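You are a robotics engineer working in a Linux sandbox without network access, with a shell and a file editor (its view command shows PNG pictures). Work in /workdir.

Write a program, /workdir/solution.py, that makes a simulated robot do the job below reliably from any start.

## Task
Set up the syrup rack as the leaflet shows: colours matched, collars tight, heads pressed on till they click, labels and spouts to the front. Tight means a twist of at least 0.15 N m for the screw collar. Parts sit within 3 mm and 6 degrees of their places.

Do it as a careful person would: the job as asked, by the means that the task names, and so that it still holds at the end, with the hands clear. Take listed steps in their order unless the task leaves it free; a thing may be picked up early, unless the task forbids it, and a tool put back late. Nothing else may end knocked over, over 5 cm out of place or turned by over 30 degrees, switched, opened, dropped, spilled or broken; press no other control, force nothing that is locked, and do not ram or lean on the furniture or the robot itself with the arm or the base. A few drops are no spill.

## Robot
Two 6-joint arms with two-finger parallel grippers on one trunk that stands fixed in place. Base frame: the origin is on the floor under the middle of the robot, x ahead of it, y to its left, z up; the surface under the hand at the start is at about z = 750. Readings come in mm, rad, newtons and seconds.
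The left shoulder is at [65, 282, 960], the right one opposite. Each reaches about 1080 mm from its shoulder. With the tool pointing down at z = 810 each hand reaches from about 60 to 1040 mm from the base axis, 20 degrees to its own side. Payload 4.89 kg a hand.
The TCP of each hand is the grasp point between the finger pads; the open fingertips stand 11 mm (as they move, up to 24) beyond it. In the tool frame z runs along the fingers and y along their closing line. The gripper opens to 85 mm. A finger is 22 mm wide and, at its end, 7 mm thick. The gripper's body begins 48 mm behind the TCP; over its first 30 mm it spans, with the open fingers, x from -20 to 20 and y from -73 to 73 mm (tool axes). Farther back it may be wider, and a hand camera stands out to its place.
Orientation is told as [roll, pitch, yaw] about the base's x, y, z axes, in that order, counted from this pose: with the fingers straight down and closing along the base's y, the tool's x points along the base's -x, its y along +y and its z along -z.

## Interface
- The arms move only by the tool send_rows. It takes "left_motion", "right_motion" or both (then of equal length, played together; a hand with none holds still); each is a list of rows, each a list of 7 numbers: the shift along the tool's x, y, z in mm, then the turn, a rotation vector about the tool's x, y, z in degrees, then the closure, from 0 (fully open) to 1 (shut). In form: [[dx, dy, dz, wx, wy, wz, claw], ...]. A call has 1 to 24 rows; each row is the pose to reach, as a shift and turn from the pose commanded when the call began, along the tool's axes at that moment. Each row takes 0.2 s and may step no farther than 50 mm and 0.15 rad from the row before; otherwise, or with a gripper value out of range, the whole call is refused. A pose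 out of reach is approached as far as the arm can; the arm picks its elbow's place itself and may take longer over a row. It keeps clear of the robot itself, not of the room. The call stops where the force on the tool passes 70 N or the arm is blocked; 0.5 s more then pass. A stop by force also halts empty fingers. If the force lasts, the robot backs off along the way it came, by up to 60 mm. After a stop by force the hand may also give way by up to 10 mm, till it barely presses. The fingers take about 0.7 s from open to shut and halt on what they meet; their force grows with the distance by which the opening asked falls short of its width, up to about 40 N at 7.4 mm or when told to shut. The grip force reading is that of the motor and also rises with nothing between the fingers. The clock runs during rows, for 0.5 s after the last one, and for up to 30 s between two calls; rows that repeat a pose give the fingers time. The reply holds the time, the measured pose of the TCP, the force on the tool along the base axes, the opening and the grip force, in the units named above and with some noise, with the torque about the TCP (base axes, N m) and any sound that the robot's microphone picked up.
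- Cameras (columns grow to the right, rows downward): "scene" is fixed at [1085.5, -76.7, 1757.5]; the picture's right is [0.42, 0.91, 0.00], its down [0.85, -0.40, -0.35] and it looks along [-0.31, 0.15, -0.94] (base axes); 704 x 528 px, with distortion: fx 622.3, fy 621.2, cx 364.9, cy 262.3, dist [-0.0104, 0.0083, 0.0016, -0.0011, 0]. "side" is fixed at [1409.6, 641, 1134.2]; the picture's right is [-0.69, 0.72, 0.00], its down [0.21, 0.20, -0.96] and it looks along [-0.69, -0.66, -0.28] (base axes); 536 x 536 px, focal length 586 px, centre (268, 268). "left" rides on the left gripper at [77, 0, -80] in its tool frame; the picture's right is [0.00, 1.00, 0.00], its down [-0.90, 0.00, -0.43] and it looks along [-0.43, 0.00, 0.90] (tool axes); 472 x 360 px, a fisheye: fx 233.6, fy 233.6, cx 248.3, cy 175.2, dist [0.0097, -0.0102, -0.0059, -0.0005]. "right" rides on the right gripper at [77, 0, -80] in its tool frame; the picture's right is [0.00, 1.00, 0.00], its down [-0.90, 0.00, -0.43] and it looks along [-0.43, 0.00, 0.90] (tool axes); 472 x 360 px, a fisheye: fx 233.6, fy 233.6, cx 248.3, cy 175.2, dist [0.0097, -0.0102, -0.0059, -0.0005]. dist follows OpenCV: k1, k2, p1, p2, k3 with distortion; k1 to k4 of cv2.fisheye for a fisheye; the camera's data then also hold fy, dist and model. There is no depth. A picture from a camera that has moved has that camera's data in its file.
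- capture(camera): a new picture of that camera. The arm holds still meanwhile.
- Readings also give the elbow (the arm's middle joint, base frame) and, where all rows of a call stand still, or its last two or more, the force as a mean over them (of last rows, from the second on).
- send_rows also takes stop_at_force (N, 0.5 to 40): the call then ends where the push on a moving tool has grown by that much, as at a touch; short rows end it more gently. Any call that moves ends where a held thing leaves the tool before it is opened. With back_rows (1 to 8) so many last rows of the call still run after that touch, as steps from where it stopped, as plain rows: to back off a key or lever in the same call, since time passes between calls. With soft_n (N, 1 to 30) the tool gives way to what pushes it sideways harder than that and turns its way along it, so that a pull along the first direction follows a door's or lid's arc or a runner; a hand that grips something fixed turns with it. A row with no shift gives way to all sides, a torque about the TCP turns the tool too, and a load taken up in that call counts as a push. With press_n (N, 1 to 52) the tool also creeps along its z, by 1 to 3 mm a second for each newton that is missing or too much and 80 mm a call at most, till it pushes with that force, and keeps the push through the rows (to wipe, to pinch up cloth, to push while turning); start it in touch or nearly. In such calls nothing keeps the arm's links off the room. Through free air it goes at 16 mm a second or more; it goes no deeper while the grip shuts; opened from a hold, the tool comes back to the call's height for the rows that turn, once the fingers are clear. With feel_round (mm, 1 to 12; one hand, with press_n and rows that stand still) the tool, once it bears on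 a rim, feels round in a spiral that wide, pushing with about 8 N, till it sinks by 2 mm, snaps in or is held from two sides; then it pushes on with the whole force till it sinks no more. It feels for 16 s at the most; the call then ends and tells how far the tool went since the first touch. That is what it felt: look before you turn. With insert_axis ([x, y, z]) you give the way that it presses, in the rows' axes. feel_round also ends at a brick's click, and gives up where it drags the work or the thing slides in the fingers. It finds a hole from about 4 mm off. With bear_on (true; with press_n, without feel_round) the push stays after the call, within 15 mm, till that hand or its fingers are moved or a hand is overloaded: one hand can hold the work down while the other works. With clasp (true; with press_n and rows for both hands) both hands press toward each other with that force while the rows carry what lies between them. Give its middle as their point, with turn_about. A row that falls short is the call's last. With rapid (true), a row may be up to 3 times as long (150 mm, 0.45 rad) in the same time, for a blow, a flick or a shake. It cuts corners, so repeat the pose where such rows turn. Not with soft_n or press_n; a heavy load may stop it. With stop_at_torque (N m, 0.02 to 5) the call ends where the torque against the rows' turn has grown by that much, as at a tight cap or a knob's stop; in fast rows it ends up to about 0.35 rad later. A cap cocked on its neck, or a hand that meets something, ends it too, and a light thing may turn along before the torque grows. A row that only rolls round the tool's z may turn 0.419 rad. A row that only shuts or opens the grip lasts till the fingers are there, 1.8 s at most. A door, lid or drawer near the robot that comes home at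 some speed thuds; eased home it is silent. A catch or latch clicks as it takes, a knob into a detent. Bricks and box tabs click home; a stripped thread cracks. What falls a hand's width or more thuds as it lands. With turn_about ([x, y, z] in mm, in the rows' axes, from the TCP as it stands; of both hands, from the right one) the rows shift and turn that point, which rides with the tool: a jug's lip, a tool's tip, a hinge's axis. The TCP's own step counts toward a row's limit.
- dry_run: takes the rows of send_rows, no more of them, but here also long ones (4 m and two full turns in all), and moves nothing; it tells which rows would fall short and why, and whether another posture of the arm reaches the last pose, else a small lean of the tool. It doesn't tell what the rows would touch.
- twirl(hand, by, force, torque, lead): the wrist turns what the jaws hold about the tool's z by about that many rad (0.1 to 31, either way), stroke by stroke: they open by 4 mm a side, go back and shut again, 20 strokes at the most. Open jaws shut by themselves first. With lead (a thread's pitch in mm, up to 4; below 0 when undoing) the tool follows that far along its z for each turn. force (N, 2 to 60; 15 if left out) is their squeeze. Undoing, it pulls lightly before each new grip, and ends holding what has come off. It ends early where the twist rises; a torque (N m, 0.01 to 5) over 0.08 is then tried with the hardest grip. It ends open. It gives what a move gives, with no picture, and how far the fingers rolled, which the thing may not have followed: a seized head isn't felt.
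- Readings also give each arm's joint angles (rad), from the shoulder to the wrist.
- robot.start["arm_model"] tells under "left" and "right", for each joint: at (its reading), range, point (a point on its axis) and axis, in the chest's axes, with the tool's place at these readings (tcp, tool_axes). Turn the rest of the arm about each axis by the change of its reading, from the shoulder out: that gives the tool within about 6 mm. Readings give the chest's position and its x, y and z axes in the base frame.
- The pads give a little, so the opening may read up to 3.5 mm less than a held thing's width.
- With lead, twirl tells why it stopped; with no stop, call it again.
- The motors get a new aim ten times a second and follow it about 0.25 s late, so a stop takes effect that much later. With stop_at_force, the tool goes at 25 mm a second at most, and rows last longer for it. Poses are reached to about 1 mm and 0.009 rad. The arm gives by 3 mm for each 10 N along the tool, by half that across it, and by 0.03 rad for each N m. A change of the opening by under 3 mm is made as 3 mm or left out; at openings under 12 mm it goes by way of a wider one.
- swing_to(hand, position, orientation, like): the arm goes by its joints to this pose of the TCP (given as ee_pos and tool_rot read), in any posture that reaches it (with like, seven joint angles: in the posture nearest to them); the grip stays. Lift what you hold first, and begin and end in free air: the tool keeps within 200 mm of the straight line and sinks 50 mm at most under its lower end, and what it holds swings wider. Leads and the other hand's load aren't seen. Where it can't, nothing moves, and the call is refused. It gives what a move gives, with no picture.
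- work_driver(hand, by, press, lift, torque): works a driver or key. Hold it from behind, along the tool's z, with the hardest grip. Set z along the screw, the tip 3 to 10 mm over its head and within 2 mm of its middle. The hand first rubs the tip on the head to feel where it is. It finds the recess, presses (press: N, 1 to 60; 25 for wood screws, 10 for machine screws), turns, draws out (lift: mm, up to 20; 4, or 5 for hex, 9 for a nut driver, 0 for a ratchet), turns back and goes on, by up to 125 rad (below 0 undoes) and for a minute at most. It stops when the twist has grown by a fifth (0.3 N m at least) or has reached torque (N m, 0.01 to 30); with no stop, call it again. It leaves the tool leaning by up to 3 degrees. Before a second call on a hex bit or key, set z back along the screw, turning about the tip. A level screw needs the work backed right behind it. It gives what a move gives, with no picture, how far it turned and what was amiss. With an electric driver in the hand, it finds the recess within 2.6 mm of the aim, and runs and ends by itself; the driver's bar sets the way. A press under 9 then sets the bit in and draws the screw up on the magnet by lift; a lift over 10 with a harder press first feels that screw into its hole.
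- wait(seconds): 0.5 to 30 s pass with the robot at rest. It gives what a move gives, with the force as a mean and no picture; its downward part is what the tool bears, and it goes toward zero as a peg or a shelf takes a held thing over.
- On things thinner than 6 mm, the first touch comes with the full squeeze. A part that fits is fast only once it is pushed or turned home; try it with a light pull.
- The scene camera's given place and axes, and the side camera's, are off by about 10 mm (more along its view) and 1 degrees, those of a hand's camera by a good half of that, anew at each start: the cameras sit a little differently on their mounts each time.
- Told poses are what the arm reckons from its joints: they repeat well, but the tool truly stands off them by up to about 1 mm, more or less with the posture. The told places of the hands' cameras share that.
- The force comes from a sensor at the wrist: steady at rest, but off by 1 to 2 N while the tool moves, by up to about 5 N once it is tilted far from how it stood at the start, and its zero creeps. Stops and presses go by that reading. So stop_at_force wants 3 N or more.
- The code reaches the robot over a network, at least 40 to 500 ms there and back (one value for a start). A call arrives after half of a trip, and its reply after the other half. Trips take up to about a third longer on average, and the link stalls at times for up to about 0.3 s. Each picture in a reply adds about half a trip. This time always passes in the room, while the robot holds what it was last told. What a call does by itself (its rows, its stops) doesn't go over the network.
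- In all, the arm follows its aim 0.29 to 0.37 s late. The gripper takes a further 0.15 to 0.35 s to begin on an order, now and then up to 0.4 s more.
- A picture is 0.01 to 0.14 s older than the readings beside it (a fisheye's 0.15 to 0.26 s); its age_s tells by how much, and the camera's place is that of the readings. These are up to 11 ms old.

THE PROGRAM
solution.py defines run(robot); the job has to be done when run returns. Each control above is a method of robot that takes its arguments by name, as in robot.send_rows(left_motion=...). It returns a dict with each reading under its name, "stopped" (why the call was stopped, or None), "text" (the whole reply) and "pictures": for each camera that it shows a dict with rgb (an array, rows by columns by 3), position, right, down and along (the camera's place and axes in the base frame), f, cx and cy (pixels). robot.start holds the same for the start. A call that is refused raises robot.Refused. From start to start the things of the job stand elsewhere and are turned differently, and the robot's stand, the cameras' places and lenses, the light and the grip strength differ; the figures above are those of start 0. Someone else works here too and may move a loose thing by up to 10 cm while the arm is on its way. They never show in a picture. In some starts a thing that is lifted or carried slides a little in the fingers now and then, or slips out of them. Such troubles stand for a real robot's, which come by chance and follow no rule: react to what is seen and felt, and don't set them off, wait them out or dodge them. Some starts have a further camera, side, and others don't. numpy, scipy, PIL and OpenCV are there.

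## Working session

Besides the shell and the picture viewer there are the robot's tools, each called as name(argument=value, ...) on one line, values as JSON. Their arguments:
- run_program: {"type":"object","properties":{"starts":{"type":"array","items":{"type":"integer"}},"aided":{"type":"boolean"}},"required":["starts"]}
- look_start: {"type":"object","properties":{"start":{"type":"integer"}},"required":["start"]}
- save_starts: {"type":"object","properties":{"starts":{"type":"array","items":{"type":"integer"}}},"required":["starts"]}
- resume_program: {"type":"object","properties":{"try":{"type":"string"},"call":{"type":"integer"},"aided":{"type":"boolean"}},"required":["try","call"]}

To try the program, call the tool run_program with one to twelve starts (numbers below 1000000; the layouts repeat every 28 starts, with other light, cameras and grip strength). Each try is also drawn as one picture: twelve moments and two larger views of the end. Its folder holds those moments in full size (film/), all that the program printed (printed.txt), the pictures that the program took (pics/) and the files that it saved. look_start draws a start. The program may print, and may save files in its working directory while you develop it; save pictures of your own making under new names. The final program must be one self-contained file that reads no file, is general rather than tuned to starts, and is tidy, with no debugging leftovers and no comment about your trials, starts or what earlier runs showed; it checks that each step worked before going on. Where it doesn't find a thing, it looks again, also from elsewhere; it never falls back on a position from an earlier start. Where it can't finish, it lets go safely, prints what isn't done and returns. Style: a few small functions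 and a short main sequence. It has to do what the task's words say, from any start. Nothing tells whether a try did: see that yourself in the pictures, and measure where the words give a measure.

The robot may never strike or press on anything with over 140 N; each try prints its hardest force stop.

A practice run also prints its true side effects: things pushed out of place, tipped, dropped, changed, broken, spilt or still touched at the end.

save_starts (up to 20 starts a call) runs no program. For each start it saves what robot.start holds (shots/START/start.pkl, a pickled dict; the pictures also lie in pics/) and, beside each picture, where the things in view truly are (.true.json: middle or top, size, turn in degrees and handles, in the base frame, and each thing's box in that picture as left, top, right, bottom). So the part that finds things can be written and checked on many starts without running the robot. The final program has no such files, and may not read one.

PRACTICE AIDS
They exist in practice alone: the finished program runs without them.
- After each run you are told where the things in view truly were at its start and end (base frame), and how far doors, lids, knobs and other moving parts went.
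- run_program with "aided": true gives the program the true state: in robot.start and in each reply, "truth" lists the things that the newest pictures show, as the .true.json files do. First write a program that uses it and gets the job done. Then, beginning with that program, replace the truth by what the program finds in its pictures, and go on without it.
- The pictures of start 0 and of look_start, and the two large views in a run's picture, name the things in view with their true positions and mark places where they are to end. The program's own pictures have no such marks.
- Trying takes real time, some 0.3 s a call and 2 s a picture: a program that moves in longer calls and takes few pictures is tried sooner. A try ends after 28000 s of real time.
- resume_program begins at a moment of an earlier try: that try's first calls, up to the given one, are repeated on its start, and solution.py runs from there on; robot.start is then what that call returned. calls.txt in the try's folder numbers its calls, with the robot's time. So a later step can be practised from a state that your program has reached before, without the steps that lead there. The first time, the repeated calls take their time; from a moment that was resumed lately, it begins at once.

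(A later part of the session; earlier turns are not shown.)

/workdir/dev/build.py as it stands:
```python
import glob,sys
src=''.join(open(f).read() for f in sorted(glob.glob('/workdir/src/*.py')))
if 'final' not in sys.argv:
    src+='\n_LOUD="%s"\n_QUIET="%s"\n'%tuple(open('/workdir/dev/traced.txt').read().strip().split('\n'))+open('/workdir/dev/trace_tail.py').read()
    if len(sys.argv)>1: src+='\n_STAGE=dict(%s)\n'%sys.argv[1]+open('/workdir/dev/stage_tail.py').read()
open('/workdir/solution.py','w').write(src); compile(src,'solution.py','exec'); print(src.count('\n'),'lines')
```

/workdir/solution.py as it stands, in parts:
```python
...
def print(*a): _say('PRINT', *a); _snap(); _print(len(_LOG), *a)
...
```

```bash
cd /workdir && cat src/20_camera.py src/40_calibration.py src/45_finding.py src/70_looking.py | head -c 29000
```

```text
# ---------------------------------------------------------------- pictures

# Ranges of log red/green, log green/blue and log brightness, each less that of the table's wood in the shade.
# A second range is the same colour in direct sunlight, or where it mirrors the sky.
TINTS = {
    "wood": [((-0.08, 0.10), (-0.12, 0.2), (-0.8, 1.2))],
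    "cream": [((-0.19, 0.0), (-0.43, -0.25), (-0.25, 2)), ((-0.1, 0.01), (-0.3, -0.13), (0.25, 2))],
    "orange": [((0.16, 0.5), (-0.02, 0.6), (-1.0, 1.2)), ((0.15, 0.22), (-0.25, 0.0), (-1.0, 1.2))],
    "green": [((-1.3, -0.38), (-0.45, 0.05), (-1.0, 1.2))],
    "dark": [((-0.34, -0.04), (-0.72, -0.33), (-4, -0.4)), ((-0.17, 0.02), (-0.48, -0.22), (-4, 0.35))],
    "pale": [((-0.3, 0.0), (-0.64, -0.3), (-0.25, 2))],
}


class View:
    """One picture of a hand's fisheye camera; the balls are the robot, which hides a part of it."""

    def __init__(self, picture, balls, error):
        self.rgb = np.ascontiguousarray(picture["rgb"])
        self.told = shift(*picture["position"])
        self.told[:3, :3] = np.array([picture["right"], picture["down"], picture["along"]]).T
        self.focal = np.array([picture["f"], picture.get("fy", picture["f"])])
        self.middle = np.array([picture["cx"], picture["cy"]])
        self.bend = np.float32([*picture["dist"][3::-1], 1])
        self.correct(error)
        self.open = self.open_part(*balls)
        self.smooth = cv2.GaussianBlur(self.rgb.astype(np.float32), (0, 0), 0.7)
        self.burnt = np.clip((self.smooth.min(-1) - 225) / 20, 0, 1)
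        red, green, blue = np.moveaxis(np.log(self.smooth + 6), -1, 0)
        hues = np.stack([red - green, green - blue, green], -1)
        self.hues, self.tints = hues - self.wood_hue(hues), {}

    def correct(self, error):
        self.pose = self.told @ nudge(error)
        self.eye = self.pose[:3, 3]

    def project(self, points):
        x, y, z = np.moveaxis(((points - self.eye) @ self.pose[:3, :3]).astype(np.float32), -1, 0)
        off = np.maximum(np.hypot(x, y), 1e-6)
        angle = np.minimum(np.arctan2(off, z), 1.4)
        gain = angle * np.polyval(self.bend, angle * angle) / off
        return np.stack([x * gain, y * gain], -1) * self.focal + self.middle

    def sample(self, image, pixels):
        flat = np.asarray(pixels, np.float32).reshape(-1, 2)
        padded = np.pad(flat, ((0, 512 - len(flat) % 512), (0, 0))).reshape(-1, 512, 2)
        values = cv2.remap(image, padded, None, cv2.INTER_LINEAR, borderMode=cv2.BORDER_REPLICATE)
        return values.reshape(-1, *image.shape[2:])[:len(flat)].reshape(*pixels.shape[:-1], *image.shape[2:])

    def open_part(self, middles, radii):
        rows, columns = self.rgb.shape[:2]
        mask = np.zeros((rows, columns), np.uint8)
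        cv2.circle(mask, self.middle.astype(int), int(self.focal[0]), 1, -1)
        ranges = length(middles - self.eye)
        for pixel, radius, away in zip(self.project(middles), radii, ranges):
            if away > 1.5 * radius and np.abs(pixel).max() < 2000:
                cv2.circle(mask, pixel.astype(int), int(3 + 1.1 * self.focal[0] * np.arcsin(radius / away)), 0, -1)
        return cv2.rectangle(mask, (0, 0), (columns - 1, rows - 1), 0, 6)

    def shows(self, pixels):
        return self.sample(self.open, pixels) > 0

    def pixel_size(self, points):
        return length(points - self.eye) / self.focal[0]

    def wood_hue(self, hues):
        """The colour of the table's wood in the shade, which is the yardstick for all others."""
        pixels = self.project(grid(np.arange(450, 950, 6), np.arange(-600, 600, 6), [TABLE]))
        found = self.sample(hues, pixels[self.shows(pixels)])
        found = found[(np.abs(found[:, 0] - 0.06) < 0.13) & (np.abs(found[:, 1] - 0.44) < 0.16) & (found[:, 2] > 3.6)]
        if len(found) < 30:
            return np.float32([0.06, 0.4, 4.8])
        return np.median(found[found[:, 2] < np.percentile(found[:, 2], 15) + 0.35], 0)

    def tint(self, name):
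        """For each pixel, from 0 to 1, how well it goes with that colour."""
        if name not in self.tints:
            low, high = np.moveaxis(np.float32(TINTS[name]), -1, 0)[:, :, None, None]
            beyond = np.maximum(np.maximum(low - self.hues, self.hues - high), 0) / np.float32([0.05, 0.05, 0.2])
            self.tints[name] = np.exp(-dot(beyond, beyond).min(0) / 2)
        return self.tints[name]

    def change(self, these, those, faint=False):
        """The squared difference of colours in just visible steps; a faint thing has to be brighter or yellower."""
        change = (self.sample(self.hues, these) - self.sample(self.hues, those)) / np.float32([0.04, 0.05, 0.05])
        whole, of_hue = dot(change, change), dot(change[..., :2], change[..., :2])
        shadow = faint & (change[..., 2] < 0) & (change[..., 1] < 1.5)
        return np.where(shadow, 0.02 * whole + 0.1 * of_hue, whole)

# ---------------------------------------------------------------- calibration on the grain of the table top

CELL = 1.5
MAP_X, MAP_Y = np.arange(380, 1040, CELL), np.arange(-750, 750, CELL)
MAP = grid(MAP_X, MAP_Y, [TABLE]).reshape(len(MAP_X), len(MAP_Y), 3)


def grain_map(view):
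    """The view's fine pattern laid out on the table's plane, and where that is bare wood seen from near by."""
    pixels = view.project(MAP)
    grain = np.log(view.sample(view.rgb[..., 1].astype(np.float32), pixels) + 10)
    grain = cv2.GaussianBlur(grain, (0, 0), 1.2) - cv2.GaussianBlur(grain, (0, 0), 5)
    grain /= np.sqrt(cv2.GaussianBlur(grain * grain, (0, 0), 5) + 1e-4)
    good = view.shows(pixels) & (view.pixel_size(MAP) < 2.65) & (view.sample(view.tint("wood"), pixels) > 0.1)
    return grain, cv2.erode(good.astype(np.uint8), np.ones((33, 33))) > 0


def match_patch(first, second, u, v, reach, size=14):
    """How far a patch of one map lies off in the other, and the weight matrix of that; None if unsure."""
    wide = size + reach
    scores = cv2.matchTemplate(second[u - wide:u + wide + 1, v - wide:v + wide + 1],
                               first[u - size:u + size + 1, v - size:v + size + 1], cv2.TM_CCOEFF_NORMED)
    m, n = np.unravel_index(scores.argmax(), scores.shape)
    if scores[m, n] < 0.7 or min(m, n) == 0 or max(m, n) == 2 * reach:
        return None
    w = scores[m - 1:m + 2, n - 1:n + 2]
    slope, mixed = np.array([w[2, 1] - w[0, 1], w[1, 2] - w[1, 0]]) / 2, (w[0, 2] + w[2, 0] - w[2, 2] - w[0, 0]) / 4
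    bend = np.array([[2 * w[1, 1] - w[2, 1] - w[0, 1], mixed], [mixed, 2 * w[1, 1] - w[1, 2] - w[1, 0]]])
    if np.linalg.eigvalsh(bend)[0] < 0.015:
        return None
    return CELL * (np.array([m, n]) - reach + np.linalg.solve(bend, slope)), np.linalg.cholesky(bend / 0.1).T


def grain_matches(views, reach):
    """Pairs of views with the rays (in their cameras' axes) that meet the same spot of wood."""
    maps, found = [grain_map(view) for view in views], []
    spots = grid(range(40, len(MAP_X) - 40, 16), range(40, len(MAP_Y) - 40, 16)).astype(int)
    for pair in itertools.combinations(range(len(views)), 2):
        (first, good), (second, also) = maps[pair[0]], maps[pair[1]]
        for u, v in spots[(good & also)[tuple(spots.T)]]:
            match = match_patch(first, second, u, v, reach)
            if match:
                ends = MAP[u, v], MAP[u, v] + [*match[0], 0]
                found.append((pair, [(end - views[k].eye) @ views[k].pose[:3, :3] for k, end in zip(pair, ends)], match[1]))
    return [np.array(column) for column in zip(*found)]


def calibrate(views):
    """How a hand's camera sits off its told place: the error that makes its views agree on the table's grain."""
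    told = np.array([view.told for view in views])
    spread = np.r_[[8] * 3, [0.012] * 3, 0.5, [0.2] * 3 * len(views)]  # the camera, the table's height, each view

    def misfit(x):
        poses = told @ nudge(x[:6])
        eyes, ways = (poses[:, :3, 3] + x[7:].reshape(-1, 3))[pairs], (poses[pairs, :3, :3] @ rays[..., None])[..., 0]
        spots = eyes + ways * ((TABLE + x[6] - eyes[..., 2]) / ways[..., 2])[..., None]
        return (weights @ (spots[:, 0] - spots[:, 1])[:, :2, None]).ravel()

    x = np.zeros(len(spread))
    for reach, scales in ((24, (8, 4, 4, 1.5, 1.5, 1.5, 0.5, 0.5)), (8, (1.5, 1, 0.5)), (3, (0.4, 0.4, 0.4))):
        matches = grain_matches(views, reach)
        if not matches:
            break
        pairs, rays, weights = matches
        for scale in scales:
            off = misfit(x)
            slopes = np.array([misfit(x + step) - off for step in np.diag(spread * 1e-3)]).T * 1e3
            trust = np.repeat((1 + (length(off.reshape(-1, 2)) / scale) ** 2) ** -2, 2) / (2 * scale) ** 2
            x -= spread * np.linalg.solve(slopes.T @ (slopes * trust[:, None]) + np.eye(len(x)),
                                          slopes.T @ (trust * off) + x / spread)
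        for view in views:
            view.correct(x[:6])
    return x[:6]

# ---------------------------------------------------------------- finding things by their outlines

FREE = np.array([20, 20, 20, 0.4, 0.4, 0.4])  # how far a fit may shift (mm) and turn (rad) a thing, by base axis
STANDING = np.array([20, 20, 0.02, 1e-4, 1e-4, 0.4])


def hidden(points, view, things):
    return np.any([np.zeros(len(points), bool)] + [thing.hides(points, view.eye) for thing in things], 0)


def showing(thing, points, views):
    """The views that have any of these places in sight, and near enough to show the thing's shape."""
    return [view for view in views
            if (view.shows(view.project(points)) & (view.pixel_size(points) < thing.shape.girth / 6)).any()]


def own_colour(thing, view, pixels, piece):
    own = view.sample(view.tint(thing.colour), pixels)
    pale = thing.shape.pale[piece]
    if pale.any():
        own[pale] = view.sample(view.tint("pale"), pixels[pale])
    return own


def evidence(thing, poses, views, others, slack=0.0, every=1):
    """For each pose: how much of the thing's outline the views show, to within the slack (mm), and how much they could."""
    total, weight = np.zeros(len(poses)), np.full(len(poses), 0.3 * thing.shape.size)
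    for view in showing(thing, apply(poses[::50], thing.shape.edges[::7, 0]).reshape(-1, 3), views):
        which, piece, points, outward, spans = thing.shape.outline(poses, view.eye, every)
        if len(poses) == 1:
            clear = ~hidden(points, view, [thing.at(poses[0])] + others)
        else:
            clear = ~hidden(poses[:, :3, 3], view, others)[which]
        size = view.pixel_size(points)
        step = outward * np.maximum(slack, 1.5 * size)[:, None]
        inner, outer = view.project(points - step), view.project(points + step)
        counts = every * spans / np.maximum(size, 1) ** 2 * (clear & view.shows(inner) & view.shows(outer))
        middle, along = (inner + outer) / 2, (inner - outer)[:, ::-1] * [0.5, -0.5]
        own, across = own_colour(thing, view, inner, piece), view.change(inner, outer, thing.faint)
        plain = across / (1 + across + 2 * view.change(middle + along, middle - along))
        blind = own * (1 - plain) * view.sample(view.burnt, inner) * view.sample(view.burnt, outer)
        total += np.bincount(which, counts * own * plain, len(poses))
        weight += np.bincount(which, counts * (1 - 0.7 * blind), len(poses))
    return total, weight


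def rate(things, views, others):
    """From 0 to 1: how well the views show these things where they are taken to be."""
    total, weight = np.sum([evidence(thing, thing.pose[None], views, [*others, *[o for o in things if o is not thing]])
                            for thing in things], (0, 2))
    return total / weight


def find_edges(thing, view, others, reach):
    """For the pieces of the outline: place, outward way, how far out (mm) the picture has an edge, and weight."""
    _, piece, points, outward, spans = thing.shape.outline(thing.pose[None], view.eye)
    pixels, size = view.project(points), view.pixel_size(points)
    keep = view.shows(pixels) & ~hidden(points, view, others)
    piece, points, outward, spans, pixels, size = (a[keep] for a in (piece, points, outward, spans, pixels, size))
    reach = np.hypot(reach / size, 1.0)[:, None]
    steps = np.arange(-(np.ceil(4 * reach.max(initial=1)) + 5), np.ceil(4 * reach.max(initial=1)) + 6) / 2
    lines = pixels[:, None] + steps[:, None] * (view.project(points + outward * size[:, None]) - pixels)[:, None]
    colours, own = view.sample(view.smooth, lines), own_colour(thing, view, lines, piece)
    change = colours[:, 5:-3] - colours[:, 3:-5]
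    sharp = length(change - 0.5 * change.mean(-1, keepdims=True))
    contrast = sharp / (20 + colours[:, 4:-4].mean(-1))
    peaks = (sharp >= np.roll(sharp, 1, 1)) & (sharp > np.roll(sharp, -1, 1))
    peaks[:, [0, -1]] = False
    merit = peaks * contrast / (contrast + 0.08) * (0.15 + own[:, :-8]) * (1 - 0.4 * own[:, 8:])
    best = np.clip((merit * np.exp(-(steps[4:-4] / reach) ** 2 / 2)).argmax(1), 1, len(steps) - 10)
    rows = np.arange(len(points))
    before, at, after = (sharp[rows, best + k] for k in (-1, 0, 1))
    offsets = steps[4:-4][best] + np.clip((after - before) / (4 * np.maximum(2 * at - before - after, 1e-6)), -0.25, 0.25)
    return points, outward, offsets * size, size, merit[rows, best] * spans / size


def fit(thing, pose, views, others, freedom, reach=4.0, axes=np.eye(3), riders=()):
    """The pose near the given one at which the outline, with that of its riders, lies best on the pictures' edges."""
    views = showing(thing, apply(pose, thing.shape.edges[::7, 0]), views)
    moved, centre, both, motion = np.zeros(6), shift(*pose[:3, 3]), np.kron(np.eye(2), axes), np.eye(4)
    for share in (1, 1, 0.7, 0.5, 0.3, 0.2, 0.1, 0.1) if views else ():
        group = [member.at(motion @ member.pose) for member in (thing.at(pose), *riders)]
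        points, outward, offsets, size, weights = map(np.concatenate, zip(*[
            find_edges(member, view, group + others, reach * share) for view in views for member in group]))
        slopes = np.c_[outward, np.cross(points - group[0].place, outward)] @ both * freedom
        doubt, step = np.hypot(0.6 * size, reach * share / 2), np.zeros(6)
        for _ in range(4):
            trust = 0.2 * weights / (doubt ** 2 + (offsets - slopes @ step) ** 2)
            step = np.linalg.solve(slopes.T @ (slopes * trust[:, None]) + np.eye(6),
                                   slopes.T @ (trust * offsets) - moved / freedom)
        moved += step * freedom
        motion = centre @ nudge(both @ moved) @ inv(centre)
    return motion @ pose


def stands_out(thing, points, views, others):
    """In what share of the views that see them these points have the thing's colour, and other colours around."""
    total, count = np.zeros(len(points)), np.full(len(points), 0.3)
    ring = np.array([turn(Z, angle)[:2, 0] for angle in circle(60)])
    for view in views:
        pixels = view.project(points)
        seen = np.flatnonzero(view.shows(pixels))
        seen = seen[~hidden(points[seen], view, others)]
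        around = pixels[seen, None] + ring * (thing.shape.girth / view.pixel_size(points[seen]))[:, None, None]
        change = view.change(pixels[seen, None], around, thing.faint)
        total[seen] += view.sample(view.tint(thing.colour), pixels[seen]) * (change / (3 + change)).mean(1)
        count[seen] += 1
    return total / count


def in_pocket(pose, rack):
    places = apply(rack.pose, grid(list(POCKETS.values()), [0], [IN_POCKET]))
    return rack.kind == "rack" and length(places - pose[:3, 3]).min() < 6


def has_room(thing, pose, others):
    """Whether the thing could be there: not inside anything else, nor where the fingers have felt nothing."""
    others = [other for other in others if not in_pocket(pose, other)]
    points = apply(pose, thing.shape.edges[:, 0]) + 2.5 * Z  # a fit may sink a little into its support
    inside = np.any([points[:, 2] < TABLE - 3.5] + [other.gap(points) < -1 for other in others], 0)
    spine = apply(pose, np.outer(np.linspace(-0.5, 0.5, 5), np.ptp(thing.shape.cores, axis=0)))
    return (inside.mean() < 0.1 and all(length(pose[:3, 3] - place) > 10 for place in thing.missed_at)
            and all(other.gap(spine).min() > 0.3 * thing.shape.girth for other in others))


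def spread_out(poses, scores, apart, count):
    """Indices of the best poses, no two of them alike."""
    chosen = []
    for k in np.argsort(-scores)[:600]:
        if len(chosen) < count and all(length(poses[k, :3, 3] - poses[j, :3, 3]) > apart
                                       or length(poses[k, :3, 2] - poses[j, :3, 2]) > 0.6 for j in chosen):
            chosen.append(k)
    return chosen


def candidates(thing, rests, spots, views, others, step):
    """Out of each way of resting at each spot (x, y, height of the support), the poses that best have the thing's colour."""
    cores = apply(rests, thing.shape.cores)[:, 0]
    heights, level = np.unique(np.round(cores[:, 2] / step) * step, return_inverse=True)
    shares = np.array([stands_out(thing, spots + height * Z, views, others) for height in heights])[level]
    rest, spot = np.unravel_index(np.argsort(-shares, axis=None)[:40000 * len(thing.shape.cores)], shares.shape)
    poses, shares = rests[rest], shares[rest, spot]
    poses[:, :3, 3] += spots[spot] - cores[rest] * (X + Y)
    for core in thing.shape.cores[1:]:
        shares = np.minimum(shares, stands_out(thing, apply(poses, core[None])[:, 0], views, others))
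    return poses[np.argsort(-shares)[:min(40000, (shares >= 0.25 * shares.max()).sum())]]


def rough_ratings(thing, poses, views, others, step):
    return np.concatenate([np.divide(*evidence(thing, some, views, others, 0.7 * step, 3))
                           for some in np.array_split(poses, len(poses) // 2000 + 1)])


def search(thing, rests, spots, views, others, step, freedom):
    """The best pose and its rating: a sample of the candidates shows where to try them all, and the best are fitted."""
    poses = candidates(thing, rests, spots, views, others, step)
    sample = poses[::7]
    promising = sample[spread_out(sample, rough_ratings(thing, sample, views, others, step), 1.5 * step, 30), :3, 3]
    poses = poses[np.argsort(cdist(poses[:, :3, 3], promising).min(1))[:5000]]
    scores = rough_ratings(thing, poses, views, others, step)
    leans = poses[:, 2, 2].round(1)
    chosen = {*spread_out(poses, scores, 1.5 * step, 5), *[np.argmax(scores * (leans == lean)) for lean in set(leans)]}
    fits = [fit(thing, poses[k], views, others, freedom, step) for k in chosen]
    ratings = [rate([thing.at(pose)], views, others) * has_room(thing, pose, others) for pose in fits]
    return fits[np.argmax(ratings)], max(ratings)


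def resting(shape, turns):
    """Those turns, each lifted so that the shape just touches the level zero."""
    return np.array([shift(z=-apply(pose, shape.edges[:, 0])[:, 2].min()) @ pose for pose in turns])


def label_sign(view, pose, others):
    """How surely (1) or surely not (-1) the front face of a flask at this pose bears two lines of print on paper."""
    across, shifts, heights = np.arange(-10, 11, 4), np.arange(-4, 5, 2), [17, 9, 2, -4, -12]
    points = apply(pose, grid(across, [-25.2], shifts, heights) @ [X, Y, Z, Z])
    pixels = view.project(points).reshape(6, 5, 5, 2)
    above, first, between, second, below = view.sample(view.hues, pixels)[..., 2].mean(0).T
    lines = np.min([above - first, 2 * (between - first), below - second], 0).max()
    paper = view.sample(view.tint("pale"), pixels).mean((0, 1)).min()
    return np.clip(min(lines / 0.018, paper / 0.3) - 1, -1, 1) * face_on(view, pose, points, others)


def plates_sign(view, pose, others):
    """How surely (1) or surely not (-1) the front of a rack at this pose bears the coloured name plates."""
    points = [apply(pose, grid(POCKETS[colour] + np.arange(-20, 21, 10), [-43], [-5, 5])) for colour in ("orange", "green")]
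    orange, green = (view.sample(view.hues, view.project(some))[:, 0].mean() for some in points)
    return np.clip((orange - green) / 0.2 - 1, -1, 1) * face_on(view, pose, np.concatenate(points), others)


def face_on(view, pose, points, others):
    """From 0 to 1: how well the view shows these points of a front face."""
    if not view.shows(view.project(points)).all() or hidden(points, view, others).mean() > 0.15:
        return 0.0
    facing = -dot(unit(view.eye - points.mean(0)), pose[:3, 1])
    return np.clip((facing - 0.15) / view.pixel_size(points).mean() * 7 - 0.3, 0, 1)

# ---------------------------------------------------------------- looking

# For the right hand, mirrored for the left: the spot in view, and the heading, lean and length of the line of sight.
SURVEY = [((700, -300), 0, 25, 440), ((740, -280), 80, 30, 470), ((720, -260), 150, 10, 430),
          ((660, -260), 0, 0, 430), ((720, -300), -80, 30, 470), ((760, -20), 20, 18, 425)]
PARKED = np.array([420, -520, 1130])


def viewpoint(target, heading, lean, distance):
    """The pose of the tool whose camera has the target a little above the middle of its picture."""
    return shift(*target) @ turn(Z, heading) @ turn(Y, -lean) @ shift(z=distance) @ turn(Y, 15) @ DOWN @ shift(-77, 0, 80)


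def survey(hand):
    views, mirror = [], SIDES[hand.side]
    for spot, heading, lean, distance in SURVEY:
        hand.travel(viewpoint(np.r_[spot, TABLE] * mirror, heading * mirror[1], lean, distance))
        views.append(hand.look())
    return views


def look_around(hand, target, count, distance):
    """Pictures of the target from sides as different as the arm can reach."""
    poses = np.array([viewpoint(target, *way, distance) for way in grid(circle(20), (15, 25, 38))])
    joints, things = backward(hand.side, poses), hand.scene.besides(hand.load)
    usable = joint_room(joints) > 0.05
    usable[usable] = hand.clearance(joints[usable], OPEN, things, TABLE + 110) > 25
    poses = poses[usable]
    eyes = apply(poses, np.array([[77, 0, -80]]))[:, 0]
    chosen, views = [int(length(eyes - hand.pose[:3, 3]).argmin())] if len(poses) else [], []
    while 0 < len(chosen) < count:
        chosen.append(int(length(eyes[:, None] - eyes[chosen]).min(1).argmax()))
    for k in sorted(set(chosen), key=lambda k: joints[usable][k, 5]):
        hand.travel(poses[k])
        views.append(hand.look())
    return views


def park(hand):
    pose = shift(*PARKED * SIDES[hand.side]) @ DOWN
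    if length(hand.pose[:3, 3] - pose[:3, 3]) > 20:
        hand.travel(pose)


def alone(hand):
    """Gets the other hand out of this one's way."""
    park(hand.other)
    return hand


class Cell:
    """The robot's two hands and what they know of the table."""

    def __init__(self, robot):
        self.robot, self.scene = robot, Scene()
        self.hands = right, left = [Hand(robot, side, self.scene) for side in SIDES]
        right.other, left.other = left, right

    def holder(self, thing):
        return next((hand for hand in self.hands if hand.load is thing), None)

    def free_hands(self, place):
        return sorted((hand for hand in self.hands if not hand.load),
                      key=lambda hand: length(ARM_BASE * SIDES[hand.side] - place))

    def look_at(self, place, count, distance):
        return look_around(alone(self.free_hands(place)[0]), place, count, distance)

    def get_to_know(self):
        scene, views = self.scene, []
        for hand in self.hands:
            hand.glide(shift(z=60) @ hand.pose)
        for hand in self.hands:
            own = survey(alone(hand))
            hand.camera_error = calibrate(own)
            views += own
        for thing in (scene.leaflet, scene.board, scene.rack, *scene.flasks.values()):
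            scene.find(thing, views)
        if scene.board.sure:
            views += self.look_at(scene.board.place + 45 * scene.board.pose[:3, 0], 3, 290)
        for thing in scene.things:
            if thing.kind in SMALL:
                scene.find(thing, views)
        for thing in scene.things:
            if thing.sure and not thing.faces_known:
                scene.find_front(thing, views)
        scene.map_room(views)
        return True

    def hints(self, thing, views, tried):
        """Places worth a close look: where the thing was last, then what resembles it in ever more pictures."""
        if thing.pose is not None:
            yield thing.place
        hands = self.free_hands(Z if thing.pose is None else thing.place)
        for hand in [None] * bool(views) + hands:
            views += survey(alone(hand)) if hand else []
            for _ in range(3 if hand is hands[-1] else 1):
                pose, rating = self.scene.locate(thing, views, True, avoid=tried)
                if rating < (HINT if hand is hands[-1] else SEEN):
                    break
                yield pose[:3, 3]

    def look_for(self, thing):
        scene, views, tried, finds = self.scene, [], [], []
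        for place in self.hints(thing, views, tried):
            close = self.look_at(place, 4, 240 + 1.4 * thing.shape.girth)
            views += close
            if thing.kind in SMALL:
                scene.find(scene.board, views)
            pose, rating = scene.locate(thing, close, True, place, tried)
            again = thing.kind in SMALL and rating > HINT and thing.is_at(pose)
            finds.append((pose, rating * (1.25 if again else 1), close))
            tried.append(place)
            if finds[-1][1] > CLEAR:
                break
        pose, rating, close = max(finds, key=lambda find: find[1], default=(None, 0, None))
        if rating < SEEN:
            raise DeadEnd(f"the {thing} is nowhere to be seen")
        scene.adopt(thing, pose, close)
        if not thing.faces_known:
            scene.find_front(thing, views)

    def know(self, thing):
        """Makes sure that the thing's pose is known, and which side is its front."""
        if self.holder(thing):
            return
        if not thing.sure:
            self.look_for(thing)
        if not thing.faces_known and upright(thing):
            self.scene.find_front(thing, self.look_at(thing.place, 4, 260))


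def refit(view, things, others, reach):
    """The motion that lays these things, as one, on the picture's edges, and how well it shows them then."""
    first, *riders = things
    freedom = STANDING.copy() if upright(first) else FREE / 10
    freedom[5] *= 1e-3 if first.kind in ("pump", "collar") else 1
    motion = fit(first, first.pose, [view], others, freedom, reach, riders=riders) @ inv(first.pose)
    return motion, rate([thing.at(motion @ thing.pose) for thing in things], [view], others)


def confirm(scene, view, things):
    """Refits things that sit together to a new picture; it is trouble if that covers their place but doesn't show them."""
    if view.shows(view.project(apply(things[0].pose, things[0].shape.edges[:, 0]))).mean() < 0.1:
        return None
    tight, loose = (refit(view, things, scene.besides(*things), reach) for reach in (1.5, 5))
    motion, rating = loose if loose[1] > max(tight[1] + 0.06, CLEAR) else tight
    doubted, least = scene.rack if things[0].home else things[0], 0.42 if things[0] is scene.rack else 0.27
    if rating > least:
        for thing in things if upright(things[0]) else ():
            thing.pose = motion @ thing.pose
    elif not doubted.vouched or (doubted is scene.rack and rating < least / 2):  # else it is put down to glare
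        doubted.sure = False
        raise Trouble(f"the {things[0]} is not where it was")
    return rating


def sight_head(view, head, others=()):
    """Measures where a head is and how it is turned, at the height that it is taken to have; gives its rating."""
    poses = head.pose @ np.array(turns(range(-24, 25, 4)))
    poses = poses[np.argmax(np.divide(*evidence(head, poses, [view], list(others), 1.2)))], head.pose
    fits = [head.at(fit(head, pose, [view], list(others), STANDING / 4, 3)) for pose in poses]
    ratings = [rate([each], [view], others) for each in fits]
    head.pose = fits[int(ratings[0] < ratings[1] + 0.04)].pose
    return max(ratings)
```

```bash
cd /workdir && python3 dev/build.py final && python3 - <<'EOF'
import ast,re,collections
s=open('solution.py').read(); t=ast.parse(s)
print('lines',s.count('\n'),'longest',max(map(len,s.splitlines())))
names=collections.Counter(re.findall(r'[A-Za-z_]\w*',s))
defs=[n.name for n in ast.walk(t) if isinstance(n,(ast.FunctionDef,ast.ClassDef))]
tops=[x.id for n in t.body if isinstance(n,ast.Assign) for y in n.targets for x in ast.walk(y) if isinstance(x,ast.Name)]
print('unused',[d for d in defs+tops if names[d]<2])
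attrs={n.attr for n in ast.walk(t) if isinstance(n,ast.Attribute) and isinstance(n.ctx,ast.Store)}
loads={n.attr for n in ast.walk(t) if isinstance(n,ast.Attribute) and isinstance(n.ctx,ast.Load)}
print('attrs never read',attrs-loads)
for f in ast.walk(t):
    if isinstance(f,ast.FunctionDef):
        st={n.id for n in ast.walk(f) if isinstance(n,ast.Name) and isinstance(n.ctx,ast.Store)}|{a.arg for a in f.args.args}
        ld={n.id for n in ast.walk(f) if isinstance(n,ast.Name) and isinstance(n.ctx,ast.Load)}
        u=st-ld-{'_','self'}
        if u: print(f.name,u)
print('longest functions',sorted(((f.end_lineno-f.lineno+1,f.name) for f in ast.walk(t) if isinstance(f,ast.FunctionDef)),reverse=True)[:6])
print(re.findall(r'.*(?:truth|open\(|pickle|imwrite|TODO|trial|earlier|debug).*',s))
print([l for l in s.splitlines() if 'print(' in l])
EOF
cp solution.py backups/final_v11.py; tail -25 solution.py
```

```text
1800 lines
lines 1800 longest 125
unused ['__str__']
attrs never read set()
longest functions [(26, 'calibrate'), (21, 'find_edges'), (20, 'get_to_know'), (20, 'evidence'), (20, 'ascent'), (19, 'plan')]
[]
['            print(f"Setback: {trouble}.")', '            print(f"Not done: the {colour} set, from its {part} on.")', '        print("Not done: the whole rack, since the table could not be looked over.")', '        print("Not done: the hands are not clear.")']
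            print(f"Setback: {trouble}.")
            patience -= 3 * isinstance(trouble, DeadEnd)
    return False


def assemble(cell):
    for colour in COLOURS:
        persist(right_flask, cell, colour)
    persist(set_up_rack, cell)
    colours = COLOURS
    for step, part in ((seat_flask, "flask"), (insert_pump, "pump"), (fit_collar, "collar"), (fit_head, "head")):
        done = [colour for colour in colours if persist(step, cell, colour)]
        for colour in set(colours) - set(done):
            print(f"Not done: the {colour} set, from its {part} on.")
        colours = done


def run(robot):
    cell = Cell(robot)
    if persist(Cell.get_to_know, cell):
        assemble(cell)
    else:
        print("Not done: the whole rack, since the table could not be looked over.")
    if not persist(clear_hands, cell):
        print("Not done: the hands are not clear.")
```

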